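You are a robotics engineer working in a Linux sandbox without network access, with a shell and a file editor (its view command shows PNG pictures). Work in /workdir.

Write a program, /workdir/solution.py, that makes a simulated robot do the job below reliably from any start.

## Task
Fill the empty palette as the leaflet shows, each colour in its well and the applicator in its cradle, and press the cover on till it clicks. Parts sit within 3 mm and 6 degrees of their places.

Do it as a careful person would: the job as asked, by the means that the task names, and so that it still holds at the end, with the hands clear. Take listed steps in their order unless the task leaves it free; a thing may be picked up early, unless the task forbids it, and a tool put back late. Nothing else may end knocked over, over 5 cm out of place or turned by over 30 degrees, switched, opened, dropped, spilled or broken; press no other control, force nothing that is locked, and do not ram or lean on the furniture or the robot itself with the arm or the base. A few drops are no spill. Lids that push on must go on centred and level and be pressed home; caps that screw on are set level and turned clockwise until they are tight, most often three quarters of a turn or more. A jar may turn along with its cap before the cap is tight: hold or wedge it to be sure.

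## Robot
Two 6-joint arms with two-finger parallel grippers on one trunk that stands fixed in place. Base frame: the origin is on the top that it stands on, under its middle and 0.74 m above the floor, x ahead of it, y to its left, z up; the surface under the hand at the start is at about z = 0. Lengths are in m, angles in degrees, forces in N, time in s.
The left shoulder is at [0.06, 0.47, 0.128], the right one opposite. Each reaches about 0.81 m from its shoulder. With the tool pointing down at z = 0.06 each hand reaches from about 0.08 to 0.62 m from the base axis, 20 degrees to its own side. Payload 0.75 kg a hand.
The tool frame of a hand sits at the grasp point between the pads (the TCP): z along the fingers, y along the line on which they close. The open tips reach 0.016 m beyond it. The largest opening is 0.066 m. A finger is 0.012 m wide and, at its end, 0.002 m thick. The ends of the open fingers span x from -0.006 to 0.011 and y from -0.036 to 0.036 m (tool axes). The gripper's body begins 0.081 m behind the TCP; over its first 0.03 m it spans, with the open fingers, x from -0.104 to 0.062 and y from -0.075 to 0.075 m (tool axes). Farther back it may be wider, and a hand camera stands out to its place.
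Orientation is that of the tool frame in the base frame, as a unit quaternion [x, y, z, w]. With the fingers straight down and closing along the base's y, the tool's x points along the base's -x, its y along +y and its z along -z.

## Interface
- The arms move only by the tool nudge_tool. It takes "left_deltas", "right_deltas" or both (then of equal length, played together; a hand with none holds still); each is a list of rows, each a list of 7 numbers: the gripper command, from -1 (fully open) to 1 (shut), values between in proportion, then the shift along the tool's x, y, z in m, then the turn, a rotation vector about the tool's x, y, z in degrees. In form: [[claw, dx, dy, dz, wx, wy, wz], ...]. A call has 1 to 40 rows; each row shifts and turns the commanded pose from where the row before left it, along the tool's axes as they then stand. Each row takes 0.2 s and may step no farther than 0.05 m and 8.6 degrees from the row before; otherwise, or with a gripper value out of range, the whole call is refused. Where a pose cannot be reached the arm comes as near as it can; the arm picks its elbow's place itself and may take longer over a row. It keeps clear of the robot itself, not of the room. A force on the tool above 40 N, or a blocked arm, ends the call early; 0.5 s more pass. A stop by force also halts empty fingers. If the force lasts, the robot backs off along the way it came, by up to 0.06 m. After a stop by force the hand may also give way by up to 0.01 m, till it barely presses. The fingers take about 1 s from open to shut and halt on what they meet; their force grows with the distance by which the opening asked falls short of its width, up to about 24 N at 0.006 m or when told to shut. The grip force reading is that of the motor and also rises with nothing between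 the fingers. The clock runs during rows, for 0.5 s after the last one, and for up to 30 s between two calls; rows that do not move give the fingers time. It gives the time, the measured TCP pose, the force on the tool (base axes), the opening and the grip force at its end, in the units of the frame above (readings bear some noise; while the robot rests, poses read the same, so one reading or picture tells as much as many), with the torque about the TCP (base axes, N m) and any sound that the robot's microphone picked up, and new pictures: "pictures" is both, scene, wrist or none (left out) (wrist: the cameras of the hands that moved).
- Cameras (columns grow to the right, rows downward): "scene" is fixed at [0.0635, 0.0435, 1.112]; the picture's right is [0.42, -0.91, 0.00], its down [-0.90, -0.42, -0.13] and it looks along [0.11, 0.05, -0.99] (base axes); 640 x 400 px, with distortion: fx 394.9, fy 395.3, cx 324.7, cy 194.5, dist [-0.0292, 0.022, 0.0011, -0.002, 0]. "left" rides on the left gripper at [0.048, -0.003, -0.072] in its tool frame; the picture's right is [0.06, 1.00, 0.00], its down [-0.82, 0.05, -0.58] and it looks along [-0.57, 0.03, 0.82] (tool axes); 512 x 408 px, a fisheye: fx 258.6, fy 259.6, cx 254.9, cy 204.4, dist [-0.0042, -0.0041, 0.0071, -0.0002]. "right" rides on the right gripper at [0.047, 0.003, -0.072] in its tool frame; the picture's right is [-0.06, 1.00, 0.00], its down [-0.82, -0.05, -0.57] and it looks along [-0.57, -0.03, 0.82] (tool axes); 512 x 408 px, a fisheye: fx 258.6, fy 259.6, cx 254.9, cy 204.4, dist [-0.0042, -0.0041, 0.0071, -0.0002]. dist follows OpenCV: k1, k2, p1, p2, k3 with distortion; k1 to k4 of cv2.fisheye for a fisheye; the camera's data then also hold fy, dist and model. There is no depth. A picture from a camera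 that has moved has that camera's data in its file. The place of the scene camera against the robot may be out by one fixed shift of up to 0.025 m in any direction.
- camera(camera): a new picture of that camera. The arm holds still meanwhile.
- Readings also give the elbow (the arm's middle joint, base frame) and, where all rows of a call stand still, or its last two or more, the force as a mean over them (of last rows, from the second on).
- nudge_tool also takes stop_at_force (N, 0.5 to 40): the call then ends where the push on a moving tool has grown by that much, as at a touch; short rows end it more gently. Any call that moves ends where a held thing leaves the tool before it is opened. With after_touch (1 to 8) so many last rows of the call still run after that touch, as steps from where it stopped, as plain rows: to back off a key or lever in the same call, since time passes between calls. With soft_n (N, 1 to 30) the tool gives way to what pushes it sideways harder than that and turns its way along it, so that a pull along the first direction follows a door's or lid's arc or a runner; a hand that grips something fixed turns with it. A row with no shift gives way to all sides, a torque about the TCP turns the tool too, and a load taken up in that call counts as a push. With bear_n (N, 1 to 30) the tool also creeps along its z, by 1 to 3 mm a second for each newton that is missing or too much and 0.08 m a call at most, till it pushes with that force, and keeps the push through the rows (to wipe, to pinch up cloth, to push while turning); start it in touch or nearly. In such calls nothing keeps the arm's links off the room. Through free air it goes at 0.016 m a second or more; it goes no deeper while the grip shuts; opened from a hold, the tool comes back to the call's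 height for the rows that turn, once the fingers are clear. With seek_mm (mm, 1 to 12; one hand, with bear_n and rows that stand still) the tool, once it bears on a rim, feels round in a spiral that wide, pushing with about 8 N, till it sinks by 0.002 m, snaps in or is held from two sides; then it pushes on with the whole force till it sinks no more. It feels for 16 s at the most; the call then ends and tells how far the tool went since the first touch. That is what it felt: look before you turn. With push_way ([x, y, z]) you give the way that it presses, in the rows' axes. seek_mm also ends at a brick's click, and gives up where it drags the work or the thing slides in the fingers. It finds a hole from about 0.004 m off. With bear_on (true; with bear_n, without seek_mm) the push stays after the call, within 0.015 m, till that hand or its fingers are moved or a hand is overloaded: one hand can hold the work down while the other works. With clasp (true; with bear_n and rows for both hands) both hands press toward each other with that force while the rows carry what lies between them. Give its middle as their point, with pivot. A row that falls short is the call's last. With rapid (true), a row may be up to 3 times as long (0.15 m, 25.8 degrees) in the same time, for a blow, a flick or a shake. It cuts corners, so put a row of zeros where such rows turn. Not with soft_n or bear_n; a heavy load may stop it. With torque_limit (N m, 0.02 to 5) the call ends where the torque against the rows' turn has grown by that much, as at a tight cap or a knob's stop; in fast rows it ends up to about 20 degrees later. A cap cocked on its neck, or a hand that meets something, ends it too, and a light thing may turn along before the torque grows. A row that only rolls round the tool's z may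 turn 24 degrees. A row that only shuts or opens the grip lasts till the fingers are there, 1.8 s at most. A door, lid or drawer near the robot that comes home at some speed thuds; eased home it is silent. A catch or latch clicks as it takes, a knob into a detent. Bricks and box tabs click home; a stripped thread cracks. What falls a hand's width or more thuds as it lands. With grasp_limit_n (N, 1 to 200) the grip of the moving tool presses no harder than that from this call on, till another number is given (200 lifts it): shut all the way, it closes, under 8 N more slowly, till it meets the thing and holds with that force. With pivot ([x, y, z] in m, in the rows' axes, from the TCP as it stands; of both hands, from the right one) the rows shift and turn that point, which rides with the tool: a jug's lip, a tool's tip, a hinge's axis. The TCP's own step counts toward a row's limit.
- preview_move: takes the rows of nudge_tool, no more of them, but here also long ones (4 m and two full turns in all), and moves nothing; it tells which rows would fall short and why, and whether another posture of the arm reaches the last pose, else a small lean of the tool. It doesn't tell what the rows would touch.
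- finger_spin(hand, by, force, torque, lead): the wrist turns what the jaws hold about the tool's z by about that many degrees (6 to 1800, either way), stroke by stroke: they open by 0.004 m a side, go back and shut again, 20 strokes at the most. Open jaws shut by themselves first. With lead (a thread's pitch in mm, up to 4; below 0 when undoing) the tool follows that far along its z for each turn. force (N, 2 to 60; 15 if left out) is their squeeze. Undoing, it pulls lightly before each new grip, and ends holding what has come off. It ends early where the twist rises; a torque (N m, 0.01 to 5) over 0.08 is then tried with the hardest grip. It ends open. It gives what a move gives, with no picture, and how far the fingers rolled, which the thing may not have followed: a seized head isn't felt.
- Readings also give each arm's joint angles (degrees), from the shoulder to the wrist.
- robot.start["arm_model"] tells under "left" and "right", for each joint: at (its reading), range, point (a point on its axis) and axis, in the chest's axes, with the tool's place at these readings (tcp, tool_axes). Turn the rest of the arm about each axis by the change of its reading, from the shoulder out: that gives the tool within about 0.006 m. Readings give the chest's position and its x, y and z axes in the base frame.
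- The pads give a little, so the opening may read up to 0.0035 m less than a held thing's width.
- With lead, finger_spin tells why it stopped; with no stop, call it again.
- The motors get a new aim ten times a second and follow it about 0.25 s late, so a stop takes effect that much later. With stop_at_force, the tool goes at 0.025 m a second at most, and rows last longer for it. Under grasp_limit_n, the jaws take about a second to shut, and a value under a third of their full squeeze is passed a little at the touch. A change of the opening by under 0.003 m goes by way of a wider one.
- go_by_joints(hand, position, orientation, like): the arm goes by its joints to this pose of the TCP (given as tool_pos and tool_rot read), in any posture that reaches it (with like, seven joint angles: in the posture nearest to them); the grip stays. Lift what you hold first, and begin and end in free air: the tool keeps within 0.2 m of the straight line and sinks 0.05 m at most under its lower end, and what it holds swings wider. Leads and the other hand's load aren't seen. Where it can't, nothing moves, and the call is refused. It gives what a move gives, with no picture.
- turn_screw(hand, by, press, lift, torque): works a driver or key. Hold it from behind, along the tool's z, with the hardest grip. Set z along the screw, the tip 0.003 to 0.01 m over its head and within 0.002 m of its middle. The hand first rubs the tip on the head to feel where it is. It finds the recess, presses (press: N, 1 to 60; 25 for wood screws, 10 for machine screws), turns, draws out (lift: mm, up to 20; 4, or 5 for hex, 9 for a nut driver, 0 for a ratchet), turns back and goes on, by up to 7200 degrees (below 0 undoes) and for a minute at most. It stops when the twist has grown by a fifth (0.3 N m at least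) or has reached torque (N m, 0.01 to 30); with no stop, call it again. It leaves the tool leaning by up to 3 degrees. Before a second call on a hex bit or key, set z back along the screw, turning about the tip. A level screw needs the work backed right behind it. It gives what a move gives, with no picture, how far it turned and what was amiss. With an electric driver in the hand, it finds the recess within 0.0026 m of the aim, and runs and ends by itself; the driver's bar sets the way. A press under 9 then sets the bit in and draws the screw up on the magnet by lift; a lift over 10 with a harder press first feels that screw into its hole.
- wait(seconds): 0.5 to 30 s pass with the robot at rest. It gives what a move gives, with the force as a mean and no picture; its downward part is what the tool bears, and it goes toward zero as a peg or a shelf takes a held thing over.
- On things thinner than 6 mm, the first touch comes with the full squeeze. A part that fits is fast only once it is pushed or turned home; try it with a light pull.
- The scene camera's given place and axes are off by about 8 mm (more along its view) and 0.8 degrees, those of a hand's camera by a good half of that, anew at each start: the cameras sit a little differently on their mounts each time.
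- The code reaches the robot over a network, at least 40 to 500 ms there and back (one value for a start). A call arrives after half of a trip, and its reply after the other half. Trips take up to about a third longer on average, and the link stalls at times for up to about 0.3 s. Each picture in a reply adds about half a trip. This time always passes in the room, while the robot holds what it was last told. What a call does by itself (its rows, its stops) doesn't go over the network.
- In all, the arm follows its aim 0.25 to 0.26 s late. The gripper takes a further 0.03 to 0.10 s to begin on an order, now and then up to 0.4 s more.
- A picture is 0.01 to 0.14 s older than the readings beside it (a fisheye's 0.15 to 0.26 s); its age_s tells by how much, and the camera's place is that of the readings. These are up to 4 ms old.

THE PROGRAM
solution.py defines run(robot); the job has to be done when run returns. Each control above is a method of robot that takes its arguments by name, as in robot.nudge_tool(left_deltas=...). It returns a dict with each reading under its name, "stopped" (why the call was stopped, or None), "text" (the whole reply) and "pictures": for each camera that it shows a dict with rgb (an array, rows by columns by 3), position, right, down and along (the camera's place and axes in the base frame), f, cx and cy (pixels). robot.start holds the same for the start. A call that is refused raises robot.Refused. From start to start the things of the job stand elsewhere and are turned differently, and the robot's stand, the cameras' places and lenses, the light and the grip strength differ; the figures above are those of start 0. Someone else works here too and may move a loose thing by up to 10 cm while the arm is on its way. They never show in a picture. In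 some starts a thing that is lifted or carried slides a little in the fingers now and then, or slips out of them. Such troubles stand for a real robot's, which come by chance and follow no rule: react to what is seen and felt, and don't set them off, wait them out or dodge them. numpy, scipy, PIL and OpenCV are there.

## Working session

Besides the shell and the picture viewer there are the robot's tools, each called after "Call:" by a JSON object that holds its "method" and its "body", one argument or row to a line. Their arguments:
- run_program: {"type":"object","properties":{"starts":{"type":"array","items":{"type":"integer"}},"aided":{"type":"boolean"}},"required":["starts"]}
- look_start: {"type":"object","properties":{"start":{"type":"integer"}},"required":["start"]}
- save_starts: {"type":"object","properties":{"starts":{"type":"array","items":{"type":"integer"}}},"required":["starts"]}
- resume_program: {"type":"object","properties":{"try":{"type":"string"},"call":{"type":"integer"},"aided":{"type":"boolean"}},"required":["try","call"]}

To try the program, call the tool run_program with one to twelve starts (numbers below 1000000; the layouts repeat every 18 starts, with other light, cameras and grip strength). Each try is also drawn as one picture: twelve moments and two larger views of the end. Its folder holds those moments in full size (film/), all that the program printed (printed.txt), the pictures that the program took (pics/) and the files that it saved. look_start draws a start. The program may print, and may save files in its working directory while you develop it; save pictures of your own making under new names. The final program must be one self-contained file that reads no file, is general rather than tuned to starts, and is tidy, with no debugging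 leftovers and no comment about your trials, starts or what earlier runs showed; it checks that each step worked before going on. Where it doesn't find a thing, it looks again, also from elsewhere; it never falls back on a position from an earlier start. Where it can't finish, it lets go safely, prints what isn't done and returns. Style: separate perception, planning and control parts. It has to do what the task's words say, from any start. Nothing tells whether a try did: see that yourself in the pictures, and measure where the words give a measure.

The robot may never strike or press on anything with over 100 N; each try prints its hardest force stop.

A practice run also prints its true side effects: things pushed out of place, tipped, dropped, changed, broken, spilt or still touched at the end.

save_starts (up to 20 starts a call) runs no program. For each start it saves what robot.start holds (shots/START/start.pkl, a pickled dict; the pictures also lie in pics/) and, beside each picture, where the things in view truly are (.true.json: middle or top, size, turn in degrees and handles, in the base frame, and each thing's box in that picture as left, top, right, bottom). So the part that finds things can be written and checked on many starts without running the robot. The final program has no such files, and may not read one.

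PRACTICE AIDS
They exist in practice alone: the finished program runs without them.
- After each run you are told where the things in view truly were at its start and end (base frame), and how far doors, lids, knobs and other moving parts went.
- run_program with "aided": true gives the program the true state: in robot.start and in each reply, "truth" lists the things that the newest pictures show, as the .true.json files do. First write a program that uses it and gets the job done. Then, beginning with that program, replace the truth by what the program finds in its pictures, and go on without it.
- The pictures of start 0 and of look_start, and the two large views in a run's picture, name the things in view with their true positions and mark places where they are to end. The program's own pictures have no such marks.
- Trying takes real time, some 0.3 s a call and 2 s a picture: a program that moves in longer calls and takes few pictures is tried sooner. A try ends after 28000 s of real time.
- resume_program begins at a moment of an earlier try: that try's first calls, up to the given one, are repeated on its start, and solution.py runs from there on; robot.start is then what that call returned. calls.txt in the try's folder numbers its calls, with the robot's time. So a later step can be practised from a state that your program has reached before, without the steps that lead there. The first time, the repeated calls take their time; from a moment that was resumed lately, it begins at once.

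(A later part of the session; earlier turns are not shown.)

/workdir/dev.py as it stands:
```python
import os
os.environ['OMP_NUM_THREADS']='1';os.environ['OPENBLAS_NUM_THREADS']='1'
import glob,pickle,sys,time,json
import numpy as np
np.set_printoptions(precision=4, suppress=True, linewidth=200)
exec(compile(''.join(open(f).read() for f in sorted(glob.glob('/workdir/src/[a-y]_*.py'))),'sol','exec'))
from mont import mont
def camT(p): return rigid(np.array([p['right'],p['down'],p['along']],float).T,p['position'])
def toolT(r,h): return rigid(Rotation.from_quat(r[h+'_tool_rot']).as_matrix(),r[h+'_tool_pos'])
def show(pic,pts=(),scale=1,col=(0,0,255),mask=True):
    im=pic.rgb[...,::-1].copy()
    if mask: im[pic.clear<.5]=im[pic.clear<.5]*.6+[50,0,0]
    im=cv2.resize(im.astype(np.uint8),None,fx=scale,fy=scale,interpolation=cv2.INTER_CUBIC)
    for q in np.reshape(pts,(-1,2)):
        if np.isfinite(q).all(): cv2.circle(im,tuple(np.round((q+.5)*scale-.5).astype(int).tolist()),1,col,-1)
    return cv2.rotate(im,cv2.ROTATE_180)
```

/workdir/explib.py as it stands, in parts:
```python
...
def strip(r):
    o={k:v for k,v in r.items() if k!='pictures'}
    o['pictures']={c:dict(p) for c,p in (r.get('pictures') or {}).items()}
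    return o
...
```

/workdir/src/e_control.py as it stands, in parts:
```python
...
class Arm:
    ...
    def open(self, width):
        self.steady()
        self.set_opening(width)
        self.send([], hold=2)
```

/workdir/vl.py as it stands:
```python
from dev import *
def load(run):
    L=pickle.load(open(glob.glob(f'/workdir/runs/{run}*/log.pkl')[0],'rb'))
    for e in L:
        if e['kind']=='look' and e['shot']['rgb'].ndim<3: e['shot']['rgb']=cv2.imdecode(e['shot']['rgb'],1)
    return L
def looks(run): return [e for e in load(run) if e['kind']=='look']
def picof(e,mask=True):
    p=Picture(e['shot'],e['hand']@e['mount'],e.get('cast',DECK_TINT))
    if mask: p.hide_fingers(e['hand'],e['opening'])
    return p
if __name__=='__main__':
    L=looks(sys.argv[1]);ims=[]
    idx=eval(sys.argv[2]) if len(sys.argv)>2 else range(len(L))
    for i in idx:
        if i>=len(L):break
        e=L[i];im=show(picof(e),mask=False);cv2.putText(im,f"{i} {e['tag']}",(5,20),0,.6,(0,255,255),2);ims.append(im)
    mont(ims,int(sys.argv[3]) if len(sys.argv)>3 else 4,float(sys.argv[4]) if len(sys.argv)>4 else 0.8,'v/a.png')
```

Call:
{"method": "run_program", "body": {
  "starts": [0,1,3,10,11],
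  "aided": true
}}

```text
start 0: the program ran to its end; ended at 695 s after 270 calls; force stops 0; side effects: none; picture: runs/019_start0/film.png
truly, at the start (base frame, m): empty palette middle [0.345, -0.018, 0.009], turned -90.0 degrees; cream eyeshadow pan middle [0.155, 0.164, 0.007], turned 169.0 degrees; yellow eyeshadow pan middle [0.533, 0.392, 0.007], turned 122.0 degrees; orange eyeshadow pan middle [0.136, 0.276, 0.007], turned -74.0 degrees; red eyeshadow pan middle [0.244, 0.464, 0.007], turned -34.0 degrees; pink eyeshadow pan middle [0.411, 0.446, 0.007], turned -162.0 degrees; purple eyeshadow pan middle [0.265, 0.173, 0.011], turned -164.0 degrees; blue eyeshadow pan middle [0.181, -0.091, 0.007], turned -37.0 degrees; teal eyeshadow pan middle [0.227, 0.406, 0.007], turned -15.0 degrees; green eyeshadow pan middle [0.181, 0.093, 0.007], turned -47.0 degrees; brown eyeshadow pan middle [0.471, -0.003, 0.007], turned 125.0 degrees; grey eyeshadow pan middle [0.434, 0.238, 0.011], turned -38.0 degrees; black eyeshadow pan middle [0.574, 0.334, 0.007], turned 44.0 degrees; double-ended applicator middle [0.098, -0.278, 0.005], turned 95.0 degrees; clear palette cover middle [0.364, -0.325, 0.024], turned -104.0 degrees; gold eyeshadow pan middle [0.376, 0.333, 0.011], turned 90.0 degrees
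truly, at the end (base frame, m): empty palette middle [0.345, -0.018, 0.009], turned -90.0 degrees; cream eyeshadow pan middle [0.399, 0.051, 0.014], turned -41.0 degrees; yellow eyeshadow pan middle [0.398, 0.006, 0.014], turned 78.0 degrees; orange eyeshadow pan middle [0.399, -0.041, 0.014], turned 77.0 degrees; red eyeshadow pan middle [0.398, -0.086, 0.014], turned 162.0 degrees; pink eyeshadow pan middle [0.357, 0.052, 0.014], turned -147.0 degrees; purple eyeshadow pan middle [0.356, 0.006, 0.014], turned 110.0 degrees; blue eyeshadow pan middle [0.356, -0.041, 0.014], turned -126.0 degrees; teal eyeshadow pan middle [0.357, -0.086, 0.014], turned 179.0 degrees; green eyeshadow pan middle [0.315, 0.052, 0.014], turned -61.0 degrees; brown eyeshadow pan middle [0.315, 0.005, 0.014], turned 170.0 degrees; grey eyeshadow pan middle [0.314, -0.041, 0.014], turned -129.0 degrees; black eyeshadow pan middle [0.314, -0.086, 0.014], turned 61.0 degrees; double-ended applicator middle [0.281, -0.018, 0.017], turned 90.0 degrees; clear palette cover middle [0.345, -0.018, 0.025], turned -90.0 degrees; gold eyeshadow pan middle [0.376, 0.333, 0.011], turned 90.0 degrees
                                                                                                                                                                                                                                                                                                                                                                                                                                                                                                                                                                                                                                                                                                                                                                                                                                                                                                                                                                                                                                                                                                                                                                                                                                                             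                                                                                                                                                                                                                                                                                                                                                                                                                                                                                                                                                                                                                                                                                                                                                                                                                                                                                                                                                                                                                                                                                                                                                                             
SETBACKS
  308s #45 the purple pan is not where it was
  403s #59 the teal pan is not where it was
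END t 695.1 cpu 37.973449396999996 looks 98 sends 259

start 1: the program ran to its end; ended at 714 s after 299 calls; force stops 0; side effects: none; picture: runs/019_start1/film.png
truly, at the start (base frame, m): empty palette middle [0.345, -0.068, 0.009], turned -90.0 degrees; cream eyeshadow pan middle [0.162, 0.004, 0.007], turned -140.0 degrees; yellow eyeshadow pan middle [0.376, 0.108, 0.011], turned 46.0 degrees; orange eyeshadow pan middle [0.241, 0.399, 0.007], turned -114.0 degrees; red eyeshadow pan middle [0.355, 0.386, 0.007], turned -5.0 degrees; pink eyeshadow pan middle [0.256, 0.248, 0.011], turned -180.0 degrees; purple eyeshadow pan middle [0.251, 0.119, 0.011], turned 145.0 degrees; blue eyeshadow pan middle [0.058, 0.177, 0.007], turned 65.0 degrees; teal eyeshadow pan middle [0.312, 0.291, 0.011], turned 176.0 degrees; green eyeshadow pan middle [0.157, 0.361, 0.007], turned -143.0 degrees; brown eyeshadow pan middle [0.167, 0.163, 0.007], turned 180.0 degrees; grey eyeshadow pan middle [0.441, 0.173, 0.011], turned 47.0 degrees; black eyeshadow pan middle [0.516, 0.365, 0.007], turned 52.0 degrees; double-ended applicator middle [0.111, -0.231, 0.005], turned 61.0 degrees; clear palette cover middle [0.385, -0.369, 0.024], turned -94.0 degrees; palette cover tray middle [0.357, -0.368, 0.005], turned -94.0 degrees
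truly, at the end (base frame, m): empty palette middle [0.345, -0.069, 0.009], turned -90.0 degrees; cream eyeshadow pan middle [0.398, 0.0, 0.014], turned 114.0 degrees; yellow eyeshadow pan middle [0.398, -0.045, 0.014], turned 136.0 degrees; orange eyeshadow pan middle [0.398, -0.092, 0.014], turned 5.0 degrees; red eyeshadow pan middle [0.398, -0.137, 0.014], turned -2.0 degrees; pink eyeshadow pan middle [0.356, 0.0, 0.014], turned 166.0 degrees; purple eyeshadow pan middle [0.356, -0.046, 0.014], turned 101.0 degrees; blue eyeshadow pan middle [0.356, -0.092, 0.014], turned 6.0 degrees; teal eyeshadow pan middle [0.356, -0.138, 0.014], turned 175.0 degrees; green eyeshadow pan middle [0.314, 0.0, 0.014], turned -68.0 degrees; brown eyeshadow pan middle [0.314, -0.046, 0.014], turned 76.0 degrees; grey eyeshadow pan middle [0.314, -0.091, 0.014], turned -13.0 degrees; black eyeshadow pan middle [0.314, -0.138, 0.014], turned -10.0 degrees; double-ended applicator middle [0.281, -0.068, 0.017], turned 90.0 degrees; clear palette cover middle [0.345, -0.069, 0.025], turned -90.0 degrees; palette cover tray middle [0.357, -0.368, 0.005], turned -94.0 degrees
                                                                                                                                                                                                                                                                                                                                                                                                                                                                                                                                                                                                                                                                                                                                                                                                                                                                                                                                                                                                                                                                                                                                                                                                                                                                    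                                                                                                                                                                                                                                                                                                                                                                                                                                                                                                                                                                                                                                                                                                                                                                                                                                                                                                                                                                                                                                                                                                                                                                               
SETBACKS
  217s #34 the red pan is not where it was
  228s #36 the red pan is not where it was
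END t 714.4 cpu 43.746957866 looks 103 sends 296

start 3: the program ran to its end; ended at 757 s after 301 calls; force stops 0; side effects: none; picture: runs/019_start3/film.png
truly, at the start (base frame, m): empty palette middle [0.345, -0.068, 0.009], turned -90.0 degrees; cream eyeshadow pan middle [0.267, 0.298, 0.011], turned 88.0 degrees; yellow eyeshadow pan middle [0.439, 0.23, 0.011], turned -68.0 degrees; orange eyeshadow pan middle [0.158, 0.247, 0.007], turned 131.0 degrees; red eyeshadow pan middle [0.35, 0.408, 0.007], turned -142.0 degrees; pink eyeshadow pan middle [0.158, 0.156, 0.007], turned -120.0 degrees; purple eyeshadow pan middle [0.225, -0.104, 0.007], turned 83.0 degrees; blue eyeshadow pan middle [0.204, -0.161, 0.007], turned -109.0 degrees; teal eyeshadow pan middle [0.396, 0.171, 0.011], turned 107.0 degrees; green eyeshadow pan middle [0.473, -0.069, 0.007], turned 102.0 degrees; brown eyeshadow pan middle [0.28, 0.227, 0.011], turned 75.0 degrees; grey eyeshadow pan middle [0.174, 0.08, 0.007], turned -136.0 degrees; black eyeshadow pan middle [0.565, 0.157, 0.007], turned -79.0 degrees; double-ended applicator middle [0.181, -0.034, 0.005], turned -96.0 degrees; clear palette cover middle [0.333, -0.357, 0.024], turned -98.0 degrees; white eyeshadow pan middle [0.317, 0.163, 0.011], turned 90.0 degrees
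truly, at the end (base frame, m): empty palette middle [0.345, -0.068, 0.009], turned -90.0 degrees; cream eyeshadow pan middle [0.399, 0.001, 0.014], turned -3.0 degrees; yellow eyeshadow pan middle [0.399, -0.045, 0.014], turned 54.0 degrees; orange eyeshadow pan middle [0.398, -0.09, 0.014], turned -65.0 degrees; red eyeshadow pan middle [0.399, -0.137, 0.014], turned -127.0 degrees; pink eyeshadow pan middle [0.357, 0.001, 0.014], turned 151.0 degrees; purple eyeshadow pan middle [0.357, -0.045, 0.014], turned 113.0 degrees; blue eyeshadow pan middle [0.357, -0.091, 0.014], turned -170.0 degrees; teal eyeshadow pan middle [0.356, -0.137, 0.014], turned 63.0 degrees; green eyeshadow pan middle [0.314, 0.001, 0.014], turned 100.0 degrees; brown eyeshadow pan middle [0.315, -0.045, 0.014], turned -61.0 degrees; grey eyeshadow pan middle [0.314, -0.091, 0.014], turned 74.0 degrees; black eyeshadow pan middle [0.315, -0.136, 0.014], turned -94.0 degrees; double-ended applicator middle [0.282, -0.069, 0.017], turned -90.0 degrees; clear palette cover middle [0.345, -0.068, 0.025], turned -90.0 degrees; palette cover tray middle [0.305, -0.353, 0.005], turned -98.0 degrees
                                                                                                                                                                                                                                                                                                                                                                                                                                                                                                                                                                                                                                                                                                                                                                                                                                                                                                                                                                                                                                                                                                                                                                                                                                                          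                                                                                                                                                                                                                                                                                                                                                                                                                                                                                                                                                                                                                                                                                                                                                                                                                                                                                                                                                                                                                                                                                                                                                                                                                                                                         
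SETBACKS
END t 756.5 cpu 38.643803543000004 looks 101 sends 296

start 10: the program ran to its end; ended at 744 s after 293 calls; force stops 0; side effects: none; picture: runs/019_start10/film.png
truly, at the start (base frame, m): empty palette middle [0.345, -0.068, 0.009], turned -90.0 degrees; cream eyeshadow pan middle [0.17, 0.24, 0.007], turned -54.0 degrees; yellow eyeshadow pan middle [0.515, 0.327, 0.007], turned 1.0 degrees; orange eyeshadow pan middle [0.438, 0.279, 0.011], turned 89.0 degrees; red eyeshadow pan middle [0.337, 0.395, 0.007], turned 148.0 degrees; pink eyeshadow pan middle [0.409, 0.183, 0.011], turned -40.0 degrees; purple eyeshadow pan middle [0.199, 0.08, 0.007], turned -44.0 degrees; blue eyeshadow pan middle [0.195, -0.16, 0.007], turned 20.0 degrees; teal eyeshadow pan middle [0.391, 0.404, 0.007], turned -9.0 degrees; green eyeshadow pan middle [0.059, 0.1, 0.007], turned 74.0 degrees; brown eyeshadow pan middle [0.176, 0.15, 0.007], turned -67.0 degrees; grey eyeshadow pan middle [0.436, 0.354, 0.007], turned 7.0 degrees; black eyeshadow pan middle [0.59, 0.266, 0.007], turned 113.0 degrees; double-ended applicator middle [0.155, -0.268, 0.005], turned 80.0 degrees; clear palette cover middle [0.37, -0.33, 0.024], turned -92.0 degrees; gold eyeshadow pan middle [0.376, 0.283, 0.011], turned 90.0 degrees
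truly, at the end (base frame, m): empty palette middle [0.345, -0.071, 0.009], turned -90.0 degrees; cream eyeshadow pan middle [0.399, -0.002, 0.014], turned 83.0 degrees; yellow eyeshadow pan middle [0.399, -0.049, 0.014], turned 76.0 degrees; orange eyeshadow pan middle [0.398, -0.095, 0.014], turned 14.0 degrees; red eyeshadow pan middle [0.398, -0.14, 0.014], turned 43.0 degrees; pink eyeshadow pan middle [0.356, -0.002, 0.014], turned -47.0 degrees; purple eyeshadow pan middle [0.356, -0.048, 0.014], turned -119.0 degrees; blue eyeshadow pan middle [0.356, -0.095, 0.014], turned -25.0 degrees; teal eyeshadow pan middle [0.356, -0.141, 0.014], turned -53.0 degrees; green eyeshadow pan middle [0.315, -0.003, 0.014], turned 90.0 degrees; brown eyeshadow pan middle [0.315, -0.048, 0.014], turned 173.0 degrees; grey eyeshadow pan middle [0.315, -0.094, 0.014], turned 83.0 degrees; black eyeshadow pan middle [0.314, -0.14, 0.014], turned -22.0 degrees; double-ended applicator middle [0.281, -0.07, 0.017], turned 90.0 degrees; clear palette cover middle [0.345, -0.071, 0.025], turned -90.0 degrees; palette cover tray middle [0.342, -0.329, 0.005], turned -92.0 degrees
                                                                                                                                                                                                                                                                                                                                                                                                                                                                                                                                                                                                                                                                                                                                                                                                                                                                                                                                                                                                                                                                                                                                                                                                                                                             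                                                                                                                                                                                                                                                                                                                                                                                                                                                                                                                                                                                                                                                                                                                                                                                                                                                                                                                                                                                                                                                                                                                                                                                    
SETBACKS
  285s #43 the pink pan is not where it was
  292s #45 the pink pan is not where it was
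END t 744.1 cpu 42.319063473 looks 104 sends 286

start 11: the program ran to its end; ended at 715 s after 291 calls; force stops 0; side effects: none; picture: runs/019_start11/film.png
truly, at the start (base frame, m): empty palette middle [0.345, -0.068, 0.009], turned -90.0 degrees; cream eyeshadow pan middle [0.557, 0.307, 0.007], turned 163.0 degrees; yellow eyeshadow pan middle [0.2, 0.018, 0.007], turned -140.0 degrees; orange eyeshadow pan middle [0.124, 0.246, 0.007], turned -40.0 degrees; red eyeshadow pan middle [0.556, 0.2, 0.007], turned -9.0 degrees; pink eyeshadow pan middle [0.462, 0.334, 0.007], turned -163.0 degrees; purple eyeshadow pan middle [0.251, 0.224, 0.011], turned 62.0 degrees; blue eyeshadow pan middle [0.432, 0.156, 0.011], turned -9.0 degrees; teal eyeshadow pan middle [0.311, 0.408, 0.007], turned 77.0 degrees; green eyeshadow pan middle [0.475, 0.026, 0.007], turned 122.0 degrees; brown eyeshadow pan middle [0.238, 0.377, 0.007], turned 152.0 degrees; grey eyeshadow pan middle [0.25, 0.146, 0.011], turned 176.0 degrees; black eyeshadow pan middle [0.193, 0.152, 0.007], turned 170.0 degrees; double-ended applicator middle [0.165, -0.18, 0.005], turned -141.0 degrees; clear palette cover middle [0.364, -0.364, 0.024], turned -87.0 degrees; gold eyeshadow pan middle [0.376, 0.283, 0.011], turned 90.0 degrees
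truly, at the end (base frame, m): empty palette middle [0.346, -0.069, 0.009], turned -90.0 degrees; cream eyeshadow pan middle [0.398, 0.001, 0.014], turned 88.0 degrees; yellow eyeshadow pan middle [0.399, -0.046, 0.014], turned -21.0 degrees; orange eyeshadow pan middle [0.398, -0.092, 0.014], turned 170.0 degrees; red eyeshadow pan middle [0.399, -0.138, 0.014], turned -24.0 degrees; pink eyeshadow pan middle [0.356, 0.001, 0.014], turned 122.0 degrees; purple eyeshadow pan middle [0.356, -0.046, 0.014], turned 48.0 degrees; blue eyeshadow pan middle [0.356, -0.092, 0.014], turned -144.0 degrees; teal eyeshadow pan middle [0.356, -0.138, 0.014], turned 26.0 degrees; green eyeshadow pan middle [0.314, 0.0, 0.014], turned 46.0 degrees; brown eyeshadow pan middle [0.315, -0.046, 0.014], turned 2.0 degrees; grey eyeshadow pan middle [0.314, -0.092, 0.014], turned -93.0 degrees; black eyeshadow pan middle [0.315, -0.138, 0.014], turned 110.0 degrees; double-ended applicator middle [0.282, -0.07, 0.017], turned -90.0 degrees; clear palette cover middle [0.346, -0.069, 0.025], turned -90.0 degrees; palette cover tray middle [0.337, -0.365, 0.005], turned -87.0 degrees
                                                                                                                                                                                                                                                                                                                                                                                                                                                                                                                                                                                                                                                                                                                                                                                                                                                                                                                                                                                                                                                                                                                                                                                                                                                               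                                                                                                                                                                                                                                                                                                                                                                                                                                                                                                                                                                                                                                                                                                                                                                                                                                                                                                                                                                                                                                                                                              
SETBACKS
  384s #58 the left arm was stopped: stopped in row 8 (left hand): the held thing left the tool; the commanded pose is no
  392s #59 the teal pan is not where it was
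END t 714.6 cpu 38.230216713000004 looks 101 sends 286
```

```bash
cd /workdir; grep -c "truly" runs/019_start11/printed.txt; awk '/teal pan at/{f=1} /green pan at/{f=0} f' runs/019_start11/printed.txt | cut -c1-260; for s in 018_start9 019_start{0,1,3,10,11}; do awk '/the applicator at/{f=1} /SETBACKS/{f=0} f' runs/$s/printed.txt | grep -E "landed|snap|seated|grasp" | cut -c1-110 | tr -s ' ' | tr '\n' '|'; echo; done
```

```text
0
[363s #56] the teal pan at [304.5 405.5  13. ] left t0 d-8.5 turn345 spin300 c1.8 spot[180.  40.] 
    tri dz -0.6 slopes 1.02 0.47
    grasp err [-0.7  0.3 -0.2] crept [0.6 0.  1.3] opening 0.0281
Setback: the left arm was stopped: stopped in row 8 (left hand): the held thing left the tool; the commanded pose is now the measured one

[388s #58] the teal pan at [325.4 265.7  17. ] left t0 d-8.5 turn330 spin315 c1.9 spot[180.  40.] 
Setback: the teal pan is not where it was

[392s #59] the teal pan at [308.4 407.2  13. ] left t0 d-8.5 turn345 spin300 c1.8 spot[180.  40.] 
    tri dz 1.0 slopes 1.04 0.47
    grasp err [-0.8  0.9 -0.7] crept [ 0.  -0.2  0.6] opening 0.0282
    held [ 1.4 -0.2  8.7] d 0.4 
[415s #62] the teal pan at [181.4  39.5  13. ] right t-20 d-8.5 turn0 spin90 c1.8 
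    tri dz -0.7 slopes 0.77 0.06
    grasp err [0.6 0.6 0. ] crept [-0.3  0.9  2.1] opening 0.0277
    held [ 0.3 -0.1 11.2] d 0.5  true [-0.6 -0.5 10.3] tilt 1
    held [ 0.3 -0.1 11.2] d 0.0  true [-0.3 -0.5 11.3] tilt 0
    hover [ 0.2 -0.5  9.7] pressed [ 0.4  0.   0.1 -0.2 -0.1 -0.2] [0.8, 0.6, 0.9]
    seated #67 [-0.5 -0.1  0.5 -0.3  0.3  0. ] 0.28 TRUE [1.  0.7] [0.007, 0.02] tilt 0

 grasp err [-0.3 -0.3 0.1] crept [-0. -0. 0.] opening 0.0081| seated #85 [-0.2 -0.5 0. 0. 0. -0.1] 0.25 TRUE [ 0.9 -0.1] [0.012, 0.021] tilt 0| grasp err [ 0.5 -0.4 -0.2] crept [-0.4 -0.2 0.2] opening 0.0211| landed [ 0.3 -0.2 3.3 0.2 -0.3 0.6]| 643.2 ['heard: snap']|
 grasp err [-0.6 -0.9 -0.1] crept [ 1.3 0.3 -0. ] opening 0.0081| seated #93 [ 0.8 -0.9 0. 0. 0. 0.6] 0.56 TRUE [1. 0.5] [0.012, 0.021] tilt 0| seated #94 [ 0.2 -0.9 0. 0. 0. 1. ] 0.44 TRUE [1. 0.5] [0.012, 0.021] tilt 0| grasp err [-0.4 -1. -0.3] crept [-0.9 1. 0.2] opening 0.0214| landed [ 2.7 0. 5.2 0.4 -0. -0.5]| landed [ 0.1 0.2 2.4 0. 0. -0.2]| 686.1 ['heard: snap']|
 grasp err [-1.2 0.7 -0.6] crept [0.5 0.4 0.3] opening 0.0081| seated #98 [ 0.3 0.9 0. 0. 0. -0. ] 0.43 TRUE [-0. 0.5] [0.012, 0.021] tilt 0| seated #99 [0.9 0.8 0. 0. 0. 0.2] 0.55 TRUE [-0. 0.5] [0.012, 0.021] tilt 0| grasp err [ 0.2 -1.1 1.2] crept [ 0.2 -0.4 0. ] opening 0.0208| landed [ 1. 0.4 3.7 0.2 -0.3 -0.1]| 705.7 ['heard: snap']|
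 grasp err [-0. 0.3 -2.2] crept [-0.5 -0.4 0.5] opening 0.0081| seated #95 [ 2.1 -0.4 0. 0. 0. 0.1] 1.00 TRUE [1. 0.5] [0.012, 0.021] tilt 0| seated #96 [ 1.8 -0.3 0. 0. 0. 0.2] 0.83 TRUE [1. 0.5] [0.012, 0.021] tilt 0| seated #97 [ 1.8 -0.3 0. 0. 0. 0.2] 0.83 TRUE [1. 0.5] [0.012, 0.021] tilt 0| grasp err [-0.2 -0.7 1.5] crept [-0.7 -0.1 0.1] opening 0.021| landed [ 0.4 -0.4 2.4 -0.3 -0.2 -0.1]| 747.5 ['heard: snap']|
 grasp err [0.5 0.4 0.1] crept [ 0.1 -0.4 0.1] opening 0.0082| seated #99 [-1. -0.6 0. 0. 0. -0.2] 0.52 TRUE [-1. 0.5] [0.012, 0.021] tilt 0| seated #100 [-1.4 -0.4 0. 0. 0. -0. ] 0.64 TRUE [-1. 0.5] [0.012, 0.021] tilt 0| grasp err [-0.3 0.1 -0.3] crept [-0.6 0.4 -0. ] opening 0.0207| 735.4 ['heard: snap']| landed [-1.1 0.8 1.2 0.2 -0.1 0.1]|
 grasp err [-0.3 0.2 -0.3] crept [-0.1 -1. 0.2] opening 0.008| seated #96 [-1.8 0.5 0. 0. 0. 0. ] 0.88 TRUE [1. 0.5] [0.012, 0.021] tilt 0| seated #97 [-1.3 0.4 0. 0. 0. 0.1] 0.59 TRUE [1. 0.5] [0.012, 0.021] tilt 0| grasp err [ 1.1 -0.4 2.3] crept [0.3 0.4 0.4] opening 0.0209| landed [ 0.8 -0.5 2.9 0.6 -0. -0. ]| 706.0 ['heard: snap']|
```

```bash
cd /workdir; cat > m12.py <<'E'
from vl import *
L=load(sys.argv[1]);t0,t1=map(float,sys.argv[2:4]);name=sys.argv[4]
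for e in L:
    if e['kind']=='send' and t0<=e['reply']['t']<=t1:
        r=e['reply'];t=[t for t in r.get('truth') or [] if t['name'].startswith(name)]
        print(r['t'],e['tag'][:22],(e['hand'][:3,3]*1e3).round(),r[e['side']+'_opening'],[(x['centre'],x['tilt']) for x in t],(r['stopped'] or '')[:200])
E
python m12.py 019_start11 370 393 teal
```

```text
375.1 view<view<sight [219. 427.  81.] 0.066 [([0.311, 0.408, 0.007], 0)] 
378.0 view<view<sight [307. 405.  38.] 0.0468 [([0.311, 0.408, 0.007], 0)] 
379.6 go<pick<install [308. 405.  20.] 0.0468 [([0.311, 0.408, 0.007], 0)] 
380.4 steady<close<close [308. 405.  21.] 0.0468 [([0.311, 0.408, 0.007], 0)] 
382.0 close<close<pick [308. 405.  21.] 0.0281 [([0.311, 0.408, 0.007], 0)] 
383.6 rise<pick<install [308. 404.  45.] 0.0281 [([0.311, 0.408, 0.031], 1)] 
385.7 view<view<set_down [326. 265.  56.] 0.0001 [([0.315, 0.409, 0.007], 0)] stopped in row 8 (left hand): the held thing left the tool; the commanded pose is now the measured one
386.7 steady<open<recover [326. 265.  58.] 0.0001 [([0.315, 0.409, 0.007], 0)] 
388.1 open<recover<<module> [326. 265.  59.] 0.037 [([0.315, 0.409, 0.007], 0)] 
391.5 view<view<sight [246. 310.  84.] 0.0658 [([0.315, 0.409, 0.007], 0)] 
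```

Call:
{"method": "run_program", "body": {
  "starts": [12,13,14,15,16,17],
  "aided": true
}}

```text
start 12: the program ran to its end; ended at 933 s after 334 calls; force stops 0; side effects: none; picture: runs/020_start12/film.png
truly, at the start (base frame, m): empty palette middle [0.384, -0.049, 0.009], turned 178.0 degrees; cream eyeshadow pan middle [0.481, 0.329, 0.007], turned 176.0 degrees; yellow eyeshadow pan middle [0.587, 0.204, 0.007], turned 179.0 degrees; orange eyeshadow pan middle [0.322, 0.278, 0.011], turned -53.0 degrees; red eyeshadow pan middle [0.245, 0.166, 0.011], turned 67.0 degrees; pink eyeshadow pan middle [0.227, 0.042, 0.007], turned -27.0 degrees; purple eyeshadow pan middle [0.411, 0.154, 0.011], turned -63.0 degrees; blue eyeshadow pan middle [0.399, 0.365, 0.007], turned 35.0 degrees; teal eyeshadow pan middle [0.263, 0.221, 0.011], turned 27.0 degrees; green eyeshadow pan middle [0.264, 0.356, 0.007], turned -68.0 degrees; brown eyeshadow pan middle [0.172, 0.143, 0.007], turned 137.0 degrees; grey eyeshadow pan middle [0.079, 0.22, 0.007], turned 60.0 degrees; black eyeshadow pan middle [0.066, 0.143, 0.007], turned -55.0 degrees; double-ended applicator middle [0.195, -0.109, 0.005], turned 48.0 degrees; clear palette cover middle [0.362, -0.345, 0.024], turned -83.0 degrees; white eyeshadow pan middle [0.317, 0.164, 0.011], turned 90.0 degrees
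truly, at the end (base frame, m): empty palette middle [0.386, -0.049, 0.009], turned 178.0 degrees; cream eyeshadow pan middle [0.453, -0.104, 0.014], turned -36.0 degrees; yellow eyeshadow pan middle [0.407, -0.102, 0.014], turned 87.0 degrees; orange eyeshadow pan middle [0.361, -0.101, 0.014], turned 5.0 degrees; red eyeshadow pan middle [0.316, -0.101, 0.014], turned 154.0 degrees; pink eyeshadow pan middle [0.454, -0.062, 0.014], turned -60.0 degrees; purple eyeshadow pan middle [0.408, -0.061, 0.014], turned -172.0 degrees; blue eyeshadow pan middle [0.362, -0.06, 0.014], turned 153.0 degrees; teal eyeshadow pan middle [0.317, -0.058, 0.014], turned 127.0 degrees; green eyeshadow pan middle [0.455, -0.02, 0.014], turned 154.0 degrees; brown eyeshadow pan middle [0.41, -0.018, 0.014], turned -2.0 degrees; grey eyeshadow pan middle [0.364, -0.017, 0.014], turned -152.0 degrees; black eyeshadow pan middle [0.318, -0.017, 0.014], turned -56.0 degrees; double-ended applicator middle [0.389, 0.015, 0.017], turned 178.0 degrees; clear palette cover middle [0.386, -0.049, 0.025], turned -2.0 degrees; palette cover tray middle [0.334, -0.349, 0.005], turned -83.0 degrees
                                                                                                                                                                                                                                                                                                                                                                                                                                                                                                                                                                                                                                                                                                                                                                                                                                                                                                                                                                                                                                                                                                                                                                                                                                                           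                                                                                                                                                                                                                                                                                                                                                                                                                                                                                                                                                                                                                                                                                                                                                                                                                                                                                                                                                                                                                                                                                                                                                                                        
SETBACKS
  632s #76 the palette is not where it was
  653s #79 the palette is not where it was
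END t 932.8 cpu 60.470832304 looks 109 sends 324

start 13: the program ran to its end; ended at 853 s after 330 calls; force stops 0; side effects: none; picture: runs/020_start13/film.png
truly, at the start (base frame, m): empty palette middle [0.345, -0.068, 0.009], turned -90.0 degrees; cream eyeshadow pan middle [0.605, 0.336, 0.007], turned -101.0 degrees; yellow eyeshadow pan middle [0.466, -0.17, 0.007], turned -82.0 degrees; orange eyeshadow pan middle [0.427, 0.377, 0.007], turned -48.0 degrees; red eyeshadow pan middle [0.57, 0.194, 0.007], turned -79.0 degrees; pink eyeshadow pan middle [0.575, 0.258, 0.007], turned -38.0 degrees; purple eyeshadow pan middle [0.365, 0.1, 0.011], turned -142.0 degrees; blue eyeshadow pan middle [0.242, 0.097, 0.011], turned -162.0 degrees; teal eyeshadow pan middle [0.427, 0.17, 0.011], turned -62.0 degrees; green eyeshadow pan middle [0.351, 0.213, 0.011], turned 117.0 degrees; brown eyeshadow pan middle [0.129, 0.209, 0.007], turned -71.0 degrees; grey eyeshadow pan middle [0.478, 0.015, 0.007], turned 101.0 degrees; black eyeshadow pan middle [0.267, 0.276, 0.011], turned 48.0 degrees; double-ended applicator middle [0.196, -0.108, 0.005], turned 121.0 degrees; clear palette cover middle [0.341, -0.366, 0.024], turned -93.0 degrees; gold eyeshadow pan middle [0.376, 0.283, 0.011], turned 90.0 degrees
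truly, at the end (base frame, m): empty palette middle [0.345, -0.068, 0.009], turned -90.0 degrees; cream eyeshadow pan middle [0.398, 0.001, 0.014], turned -130.0 degrees; yellow eyeshadow pan middle [0.399, -0.045, 0.014], turned -39.0 degrees; orange eyeshadow pan middle [0.398, -0.092, 0.014], turned -139.0 degrees; red eyeshadow pan middle [0.398, -0.137, 0.014], turned 130.0 degrees; pink eyeshadow pan middle [0.357, 0.001, 0.014], turned -112.0 degrees; purple eyeshadow pan middle [0.357, -0.044, 0.014], turned 129.0 degrees; blue eyeshadow pan middle [0.356, -0.091, 0.014], turned 78.0 degrees; teal eyeshadow pan middle [0.356, -0.137, 0.014], turned -123.0 degrees; green eyeshadow pan middle [0.314, 0.001, 0.014], turned 162.0 degrees; brown eyeshadow pan middle [0.314, -0.045, 0.014], turned -175.0 degrees; grey eyeshadow pan middle [0.314, -0.09, 0.014], turned 87.0 degrees; black eyeshadow pan middle [0.314, -0.137, 0.014], turned 3.0 degrees; double-ended applicator middle [0.281, -0.067, 0.017], turned 89.0 degrees; clear palette cover middle [0.345, -0.068, 0.025], turned -90.0 degrees; palette cover tray middle [0.313, -0.364, 0.005], turned -93.0 degrees
                                                                                                                                                                                                                                                                                                                                                                                                                                                                                                                                                                                                                                                                                                                                                                                                                                                                                                                                                                                                                                                                                                                                                                                                                                                        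                                                                                                                                                                                                                                                                                                                                                                                                                                                                                                                                                                                                                                                                                                                                                                                                                                                                                                                                                                                                                                                                                                                                                                                                                                                                                 
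SETBACKS
END t 853.0 cpu 85.797961575 looks 102 sends 329

start 14: the program ran to its end; ended at 764 s after 277 calls; force stops 0; side effects: none; picture: runs/020_start14/film.png
truly, at the start (base frame, m): empty palette middle [0.37, -0.071, 0.009], turned -3.0 degrees; cream eyeshadow pan middle [0.254, 0.364, 0.007], turned 149.0 degrees; yellow eyeshadow pan middle [0.635, 0.264, 0.007], turned -42.0 degrees; orange eyeshadow pan middle [0.373, 0.148, 0.011], turned -152.0 degrees; red eyeshadow pan middle [0.151, 0.227, 0.007], turned -21.0 degrees; pink eyeshadow pan middle [0.074, 0.172, 0.007], turned -81.0 degrees; purple eyeshadow pan middle [0.264, 0.091, 0.011], turned 144.0 degrees; blue eyeshadow pan middle [0.313, 0.294, 0.011], turned -152.0 degrees; teal eyeshadow pan middle [0.174, 0.138, 0.007], turned -126.0 degrees; green eyeshadow pan middle [0.23, 0.024, 0.007], turned -7.0 degrees; brown eyeshadow pan middle [0.163, 0.022, 0.007], turned 36.0 degrees; grey eyeshadow pan middle [0.532, 0.264, 0.007], turned 138.0 degrees; black eyeshadow pan middle [0.421, 0.366, 0.007], turned 70.0 degrees; double-ended applicator middle [0.161, -0.085, 0.005], turned -80.0 degrees; clear palette cover middle [0.346, -0.368, 0.024], turned -96.0 degrees; white eyeshadow pan middle [0.317, 0.164, 0.011], turned 90.0 degrees
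truly, at the end (base frame, m): empty palette middle [0.37, -0.071, 0.009], turned -4.0 degrees; cream eyeshadow pan middle [0.304, -0.014, 0.014], turned -140.0 degrees; yellow eyeshadow pan middle [0.351, -0.017, 0.014], turned -106.0 degrees; orange eyeshadow pan middle [0.396, -0.019, 0.014], turned -21.0 degrees; red eyeshadow pan middle [0.442, -0.023, 0.014], turned -160.0 degrees; pink eyeshadow pan middle [0.301, -0.056, 0.014], turned 34.0 degrees; purple eyeshadow pan middle [0.347, -0.059, 0.014], turned 140.0 degrees; blue eyeshadow pan middle [0.393, -0.061, 0.014], turned -142.0 degrees; teal eyeshadow pan middle [0.439, -0.065, 0.014], turned -161.0 degrees; green eyeshadow pan middle [0.299, -0.098, 0.014], turned -54.0 degrees; brown eyeshadow pan middle [0.345, -0.101, 0.014], turned 80.0 degrees; grey eyeshadow pan middle [0.391, -0.104, 0.014], turned 90.0 degrees; black eyeshadow pan middle [0.436, -0.106, 0.014], turned 6.0 degrees; double-ended applicator middle [0.365, -0.136, 0.017], turned 176.0 degrees; clear palette cover middle [0.37, -0.071, 0.025], turned -4.0 degrees; palette cover tray middle [0.318, -0.365, 0.005], turned -96.0 degrees
                                                                                                                                                                                                                                                                                                                                                                                                                                                                                                                                                                                                                                                                                                                                                                                                                                                                                                                                                                                                                                                                                                                                                                                                                                                        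                                                                                                                                                                                                                                                                                                                                                                                                                                                                                                                                                                                                                                                                                                                                                                                                                                                                                                                                                                                                                                                                                                                                                                                                                                                                                  
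SETBACKS
END t 763.5 cpu 54.572812943 looks 96 sends 275

start 15: the program ran to its end; ended at 627 s after 256 calls; force stops 0; side effects: none; picture: runs/020_start15/film.png
truly, at the start (base frame, m): empty palette middle [0.345, -0.018, 0.009], turned -90.0 degrees; cream eyeshadow pan middle [0.145, 0.327, 0.007], turned 179.0 degrees; yellow eyeshadow pan middle [0.588, 0.291, 0.007], turned 170.0 degrees; orange eyeshadow pan middle [0.15, 0.094, 0.007], turned 64.0 degrees; red eyeshadow pan middle [0.463, 0.071, 0.007], turned 155.0 degrees; pink eyeshadow pan middle [0.569, 0.233, 0.007], turned 108.0 degrees; purple eyeshadow pan middle [0.101, 0.207, 0.007], turned -175.0 degrees; blue eyeshadow pan middle [0.524, 0.351, 0.007], turned 110.0 degrees; teal eyeshadow pan middle [0.245, 0.22, 0.011], turned 124.0 degrees; green eyeshadow pan middle [0.437, 0.444, 0.007], turned -37.0 degrees; brown eyeshadow pan middle [0.091, 0.337, 0.007], turned 121.0 degrees; grey eyeshadow pan middle [0.424, 0.167, 0.011], turned -116.0 degrees; black eyeshadow pan middle [0.162, 0.154, 0.007], turned 61.0 degrees; double-ended applicator middle [0.219, -0.005, 0.005], turned 104.0 degrees; clear palette cover middle [0.336, -0.295, 0.024], turned -95.0 degrees; palette cover tray middle [0.309, -0.293, 0.005], turned -95.0 degrees
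truly, at the end (base frame, m): empty palette middle [0.346, -0.017, 0.009], turned -90.0 degrees; cream eyeshadow pan middle [0.398, 0.052, 0.014], turned -61.0 degrees; yellow eyeshadow pan middle [0.399, 0.006, 0.014], turned 156.0 degrees; orange eyeshadow pan middle [0.399, -0.04, 0.014], turned -136.0 degrees; red eyeshadow pan middle [0.399, -0.086, 0.014], turned 95.0 degrees; pink eyeshadow pan middle [0.357, 0.052, 0.014], turned 19.0 degrees; purple eyeshadow pan middle [0.357, 0.006, 0.014], turned -115.0 degrees; blue eyeshadow pan middle [0.357, -0.04, 0.014], turned -24.0 degrees; teal eyeshadow pan middle [0.357, -0.086, 0.014], turned -146.0 degrees; green eyeshadow pan middle [0.314, 0.052, 0.014], turned -173.0 degrees; brown eyeshadow pan middle [0.315, 0.006, 0.014], turned 45.0 degrees; grey eyeshadow pan middle [0.315, -0.041, 0.014], turned 153.0 degrees; black eyeshadow pan middle [0.315, -0.086, 0.014], turned -90.0 degrees; double-ended applicator middle [0.282, -0.016, 0.017], turned 90.0 degrees; clear palette cover middle [0.346, -0.017, 0.025], turned -90.0 degrees; gold eyeshadow pan middle [0.376, 0.333, 0.011], turned 90.0 degrees
                                                                                                                                                                                                                                                                                                                                                                                                                                                                                                                                                                                                                                                                                                                                                                                                                                                                                                                                                                                                                                                                                                                                                                                                                                                              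                                                                                                                                                                                                                                                                                                                                                                                                                                                                                                                                                                                                                                                                                                                                                                                                                                                                                                                                                                                                                                                                                                                                                                                                                                                                            
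SETBACKS
END t 626.6 cpu 41.550838536 looks 88 sends 248

start 16: the program ran to its end; ended at 693 s after 261 calls; force stops 0; side effects: none; picture: runs/020_start16/film.png
truly, at the start (base frame, m): empty palette middle [0.304, -0.057, 0.009], turned -164.0 degrees; cream eyeshadow pan middle [0.635, 0.241, 0.007], turned 78.0 degrees; yellow eyeshadow pan middle [0.463, -0.028, 0.007], turned 143.0 degrees; orange eyeshadow pan middle [0.382, 0.115, 0.011], turned 36.0 degrees; red eyeshadow pan middle [0.47, 0.362, 0.007], turned 19.0 degrees; pink eyeshadow pan middle [0.562, 0.38, 0.007], turned -19.0 degrees; purple eyeshadow pan middle [0.362, 0.36, 0.007], turned 152.0 degrees; blue eyeshadow pan middle [0.221, 0.4, 0.007], turned 130.0 degrees; teal eyeshadow pan middle [0.521, 0.196, 0.007], turned -62.0 degrees; green eyeshadow pan middle [0.312, 0.263, 0.011], turned -10.0 degrees; brown eyeshadow pan middle [0.289, 0.087, 0.011], turned -25.0 degrees; grey eyeshadow pan middle [0.13, 0.062, 0.007], turned -179.0 degrees; black eyeshadow pan middle [0.172, 0.158, 0.007], turned 131.0 degrees; double-ended applicator middle [0.251, -0.372, 0.009], turned -90.0 degrees; clear palette cover middle [0.358, -0.331, 0.024], turned -84.0 degrees; white eyeshadow pan middle [0.317, 0.164, 0.011], turned 90.0 degrees
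truly, at the end (base frame, m): empty palette middle [0.304, -0.058, 0.009], turned -165.0 degrees; cream eyeshadow pan middle [0.384, -0.09, 0.014], turned 5.0 degrees; yellow eyeshadow pan middle [0.34, -0.103, 0.014], turned 53.0 degrees; orange eyeshadow pan middle [0.296, -0.115, 0.014], turned -84.0 degrees; red eyeshadow pan middle [0.251, -0.127, 0.014], turned 154.0 degrees; pink eyeshadow pan middle [0.373, -0.05, 0.014], turned -19.0 degrees; purple eyeshadow pan middle [0.329, -0.062, 0.014], turned -28.0 degrees; blue eyeshadow pan middle [0.285, -0.075, 0.014], turned -50.0 degrees; teal eyeshadow pan middle [0.241, -0.086, 0.014], turned -92.0 degrees; green eyeshadow pan middle [0.362, -0.01, 0.014], turned -145.0 degrees; brown eyeshadow pan middle [0.318, -0.021, 0.014], turned -130.0 degrees; grey eyeshadow pan middle [0.273, -0.034, 0.014], turned -59.0 degrees; black eyeshadow pan middle [0.229, -0.047, 0.014], turned 9.0 degrees; double-ended applicator middle [0.286, 0.004, 0.017], turned -165.0 degrees; clear palette cover middle [0.304, -0.058, 0.025], turned 15.0 degrees; palette cover tray middle [0.332, -0.335, 0.005], turned -84.0 degrees
                                                                                                                                                                                                                                                                                                                                                                                                                                                                                                                                                                                                                                                                                                                                                                                                                                                                                                                                                                                                                                                                                                                                                                                                                                                           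                                                                                                                                                                                                                                                                                                                                                                                                                                                                                                                                                                                                                                                                                                                                                                                                                                                                                                                                                                                                                                                                                                                                                                                                                                                                               
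SETBACKS
END t 693.2 cpu 40.877330736 looks 93 sends 252

start 17: the program ran to its end; ended at 712 s after 266 calls; force stops 0; side effects: none; picture: runs/020_start17/film.png
truly, at the start (base frame, m): empty palette middle [0.293, -0.062, 0.009], turned -100.0 degrees; cream eyeshadow pan middle [0.365, 0.149, 0.011], turned -67.0 degrees; yellow eyeshadow pan middle [0.295, 0.11, 0.011], turned 46.0 degrees; orange eyeshadow pan middle [0.241, 0.087, 0.011], turned -175.0 degrees; red eyeshadow pan middle [0.463, -0.114, 0.007], turned -43.0 degrees; pink eyeshadow pan middle [0.155, 0.107, 0.007], turned 131.0 degrees; purple eyeshadow pan middle [0.124, -0.161, 0.007], turned 164.0 degrees; blue eyeshadow pan middle [0.429, 0.104, 0.011], turned 173.0 degrees; teal eyeshadow pan middle [0.452, 0.369, 0.007], turned 151.0 degrees; green eyeshadow pan middle [0.476, 0.016, 0.007], turned 96.0 degrees; brown eyeshadow pan middle [0.139, 0.348, 0.007], turned 47.0 degrees; grey eyeshadow pan middle [0.581, 0.202, 0.007], turned 58.0 degrees; black eyeshadow pan middle [0.093, 0.287, 0.007], turned -112.0 degrees; double-ended applicator middle [0.12, -0.313, 0.005], turned 123.0 degrees; clear palette cover middle [0.362, -0.371, 0.024], turned -91.0 degrees; gold eyeshadow pan middle [0.376, 0.283, 0.011], turned 90.0 degrees
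truly, at the end (base frame, m): empty palette middle [0.293, -0.062, 0.009], turned -100.0 degrees; cream eyeshadow pan middle [0.357, -0.003, 0.014], turned 27.0 degrees; yellow eyeshadow pan middle [0.35, -0.049, 0.014], turned 171.0 degrees; orange eyeshadow pan middle [0.341, -0.095, 0.014], turned -110.0 degrees; red eyeshadow pan middle [0.333, -0.139, 0.014], turned -96.0 degrees; pink eyeshadow pan middle [0.315, 0.004, 0.014], turned 121.0 degrees; purple eyeshadow pan middle [0.307, -0.042, 0.014], turned 80.0 degrees; blue eyeshadow pan middle [0.3, -0.087, 0.014], turned 149.0 degrees; teal eyeshadow pan middle [0.293, -0.132, 0.014], turned -113.0 degrees; green eyeshadow pan middle [0.274, 0.011, 0.014], turned 161.0 degrees; brown eyeshadow pan middle [0.266, -0.035, 0.014], turned -67.0 degrees; grey eyeshadow pan middle [0.258, -0.08, 0.014], turned 19.0 degrees; black eyeshadow pan middle [0.251, -0.125, 0.014], turned 99.0 degrees; double-ended applicator middle [0.23, -0.053, 0.017], turned 80.0 degrees; clear palette cover middle [0.293, -0.062, 0.025], turned -99.0 degrees; palette cover tray middle [0.334, -0.371, 0.005], turned -91.0 degrees
                                                                                                                                                                                                                                                                                                                                                                                                                                                                                                                                                                                                                                                                                                                                                                                                                                                                                                                                                                                                                                                                                                                                                                                                                                                             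                                                                                                                                                                                                                                                                                                                                                                                                                                                                                                                                                                                                                                                                                                                                                                                                                                                                                                                                                                                                                                                                                                                                                                                     
SETBACKS
  383s #56 the teal pan is not where it was
  396s #58 the teal pan is not where it was
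END t 712.0 cpu 44.905006019 looks 97 sends 263
```

```bash
cd /workdir; grep -B7 -A3 "palette is not where" runs/020_start12/printed.txt | cut -c1-200; for r in 020_start17 019_start10 019_start1 019_start0; do echo == $r; grep -B2 -A2 "^Setback.*not where it was" runs/$r/printed.txt | grep -v '^$' | cut -c1-160; done
```

```text
    grasp err [-0.5 -0.7  0.1] crept [-0.3  0.1  0.8] opening 0.028
    held [-0.7 -0.1  8.2] d 0.5 
[594s #71] the green pan at [179.5  39.9  13. ] right t-20 d-8.5 turn0 spin30 c6.8 
    tri dz -1.7 slopes 0.70 0.11
    grasp err [0.8 1.  1.2] crept [-0.2  1.   1. ] opening 0.0279
    held [ 0.8 -0.   9. ] d 0.7  true [1.2 1.2 8.2] tilt 1
    held [ 0.8 -0.   9. ] d 0.0     #75 no palette
Setback: the palette is not where it was

[632s #76] the green pan at [371.7 -66.4 125.1] right t-20 d-8.5 turn0 spin30 c9.3 held
    held [ 0.7 -0.   9. ] d 0.0  true [0.6 0.9 8.3] tilt 1
    held [ 0.7 -0.   9. ] d 0.0     #78 no palette
Setback: the palette is not where it was

[653s #79] the green pan at [372.8 -67.6 124. ] right t-20 d-8.5 turn0 spin90 c10.6 held
    held [ 0.7 -0.   9. ] d 0.0  true [-1.7  0.2  9.4] tilt 1
--
    held [-6.   0.4 40.6] d 3.1  true [-5.8  0.6 44.7] tilt 2
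    held [-6.8  0.7 41.1] d 1.0  true [-5.5 -0.2 42. ] tilt 1
    landed [ 0.5  0.2  5.8  0.5 -0.3 -0.4]
    923.3 ['heard: snap']
    hover [-0.6  1.5 18.2] pressed [ 0.6  1.7  0.9  0.9 -0.6 -0.4] [0.3, 1.0, 11.5]
                                                                                                                                                                                                        
SETBACKS
  632s #76 the palette is not where it was
  653s #79 the palette is not where it was
END t 932.8 cpu 60.470832304 looks 109 sends 324
== 020_start17
[373s #54] the teal pan at [448.4 370.8  13. ] left t-20 d-8.5 turn345 spin210 c3.5 
    refine FAILED
Setback: the teal pan is not where it was
[385s #56] the teal pan at [449.1 371.1  13. ] left t-20 d-8.5 turn90 spin105 c3.6 
Setback: the teal pan is not where it was
[396s #58] the teal pan at [529.1 420.5  13. ] left t-20 d-8.5 turn0 spin195 c3.6 
== 019_start10
[273s #41] the pink pan at [404.9 181.4  17. ] left t-20 d-8.5 turn285 spin0 c2.1 
Setback: the pink pan is not where it was
[285s #43] the pink pan at [410.9 257.5  17. ] left t-20 d-8.5 turn285 spin0 c1.1 
Setback: the pink pan is not where it was
[292s #45] the pink pan at [411.6 258.7  17. ] left t-20 d-8.5 turn180 spin90 c1.5 
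== 019_start1
[203s #32] the red pan at [355.8 386.   13. ] left t0 d-8.5 turn345 spin300 c1.9 spot[180.  40.] 
    refine FAILED
Setback: the red pan is not where it was
[219s #34] the red pan at [353.8 386.4  13. ] left t0 d-8.5 turn300 spin345 c2.4 spot[180.  40.] 
Setback: the red pan is not where it was
[228s #36] the red pan at [291.5 339.7  13. ] left t0 d-8.5 turn285 spin0 c2.3 spot[180.  40.] 
== 019_start0
[304s #44] the purple pan at [258.5 170.8  17. ] left t-20 d-8.5 turn300 spin345 c1.0 
Setback: the purple pan is not where it was
[308s #45] the purple pan at [312.9 147.9  17. ] left t-20 d-8.5 turn285 spin0 c1.0 
--
[391s #57] the teal pan at [221.3 403.8  13. ] left t-20 d-8.5 turn0 spin180 c3.9 
Setback: the teal pan is not where it was
[403s #59] the teal pan at [220.5 403.8  13. ] left t-20 d-8.5 turn300 spin285 c2.9 
```

```bash
cd /workdir; awk '/green pan at/{f=1} f' runs/015_start3/printed.txt | head -14 | cut -c1-200; ls runs/015_start3; cat > m13.py <<'E'
import re,glob,numpy as np
n=r'\s*(-?[\d.]+)'
for f in sorted(glob.glob('runs/01[5689]*/printed.txt')+glob.glob('runs/02*/printed.txt')):
    out=[]
    for b in open(f).read().split('\n\n'):
        h=re.findall(rf'held \[{n}{n}{n}\s*\] d ([\d.]+)(?:\s+true \[{n}{n}{n}\s*\] tilt (\d+))?',b)
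        if h and 'pan at' in b and not b.split('\n')[0].strip().endswith('held'):
            d=[float(x[3]) for x in h];t=[int(x[7]) for x in h if x[7]];z=[float(x[6])-float(x[2]) for x in h if x[6]]
            if max(d)>2 or t and max(t)>3 or z and max(z)>3.5: out.append((d,t,np.round(z,1).tolist()))
    print(f[5:16],out)
E
python m13.py
```

```text
[585s #83] the green pan at [472.5 -68.1  13. ] right t-20 d-8.5 turn255 spin165 c1.6 
    tri dz 0.5 slopes 0.56 0.07
    grasp err [-1.5 -1.4 -2.4] crept [2.3 1.3 0.3] opening 0.0276
    held [-1.4  0.  11.3] d 0.8      #86 no palette
 true [-3.3  0.2 19.3] tilt 21
Setback: the palette is not where it was

[614s #87] the green pan at [332.5 -84.2 115.5] right t-20 d-8.5 turn255 spin165 c0.6 held
Setback: the right arm was stopped: stopped in row 12 (right hand): the held thing left the tool; the commanded pose is now the measured one

[620s #87] the green pan at [315.5 -19.2  24. ] right t-20 d-8.5 turn165 spin135 c3.9 
    pal [ 1.   1.6  0.2  0.2 -0.3  0. ] post [ 0.5  0.8 -0. ]
    pal [-1.8  1.2  1.   0.3 -0.2  0.4] post [-0.8  0.4  0.2]
    pal [ 1.8 -1.  -1.4 -0.1  0.6 -0.1] post [ 1.8 -0.8 -0. ]
calls.txt
film.png
printed.txt
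solution.py
015_start2/ []
015_start3/ []
015_start4/ []
016_start2/ []
016_start4/ []
016_start5/ []
016_start6/ [([3.3, 0.2, 0.0], [0, 0], [-1.1, -1.6])]
016_start7/ [([0.9, 0.0], [10, 11], [1.5, 1.6])]
016_start8/ []
018_start9/ []
019_start0/ []
019_start1/ []
019_start10 []
019_start11 []
019_start3/ []
020_start12 []
020_start13 []
020_start14 []
020_start15 []
020_start16 [([4.2, 0.3, 0.0], [1, 0], [-1.4, -1.8])]
020_start17 []
```

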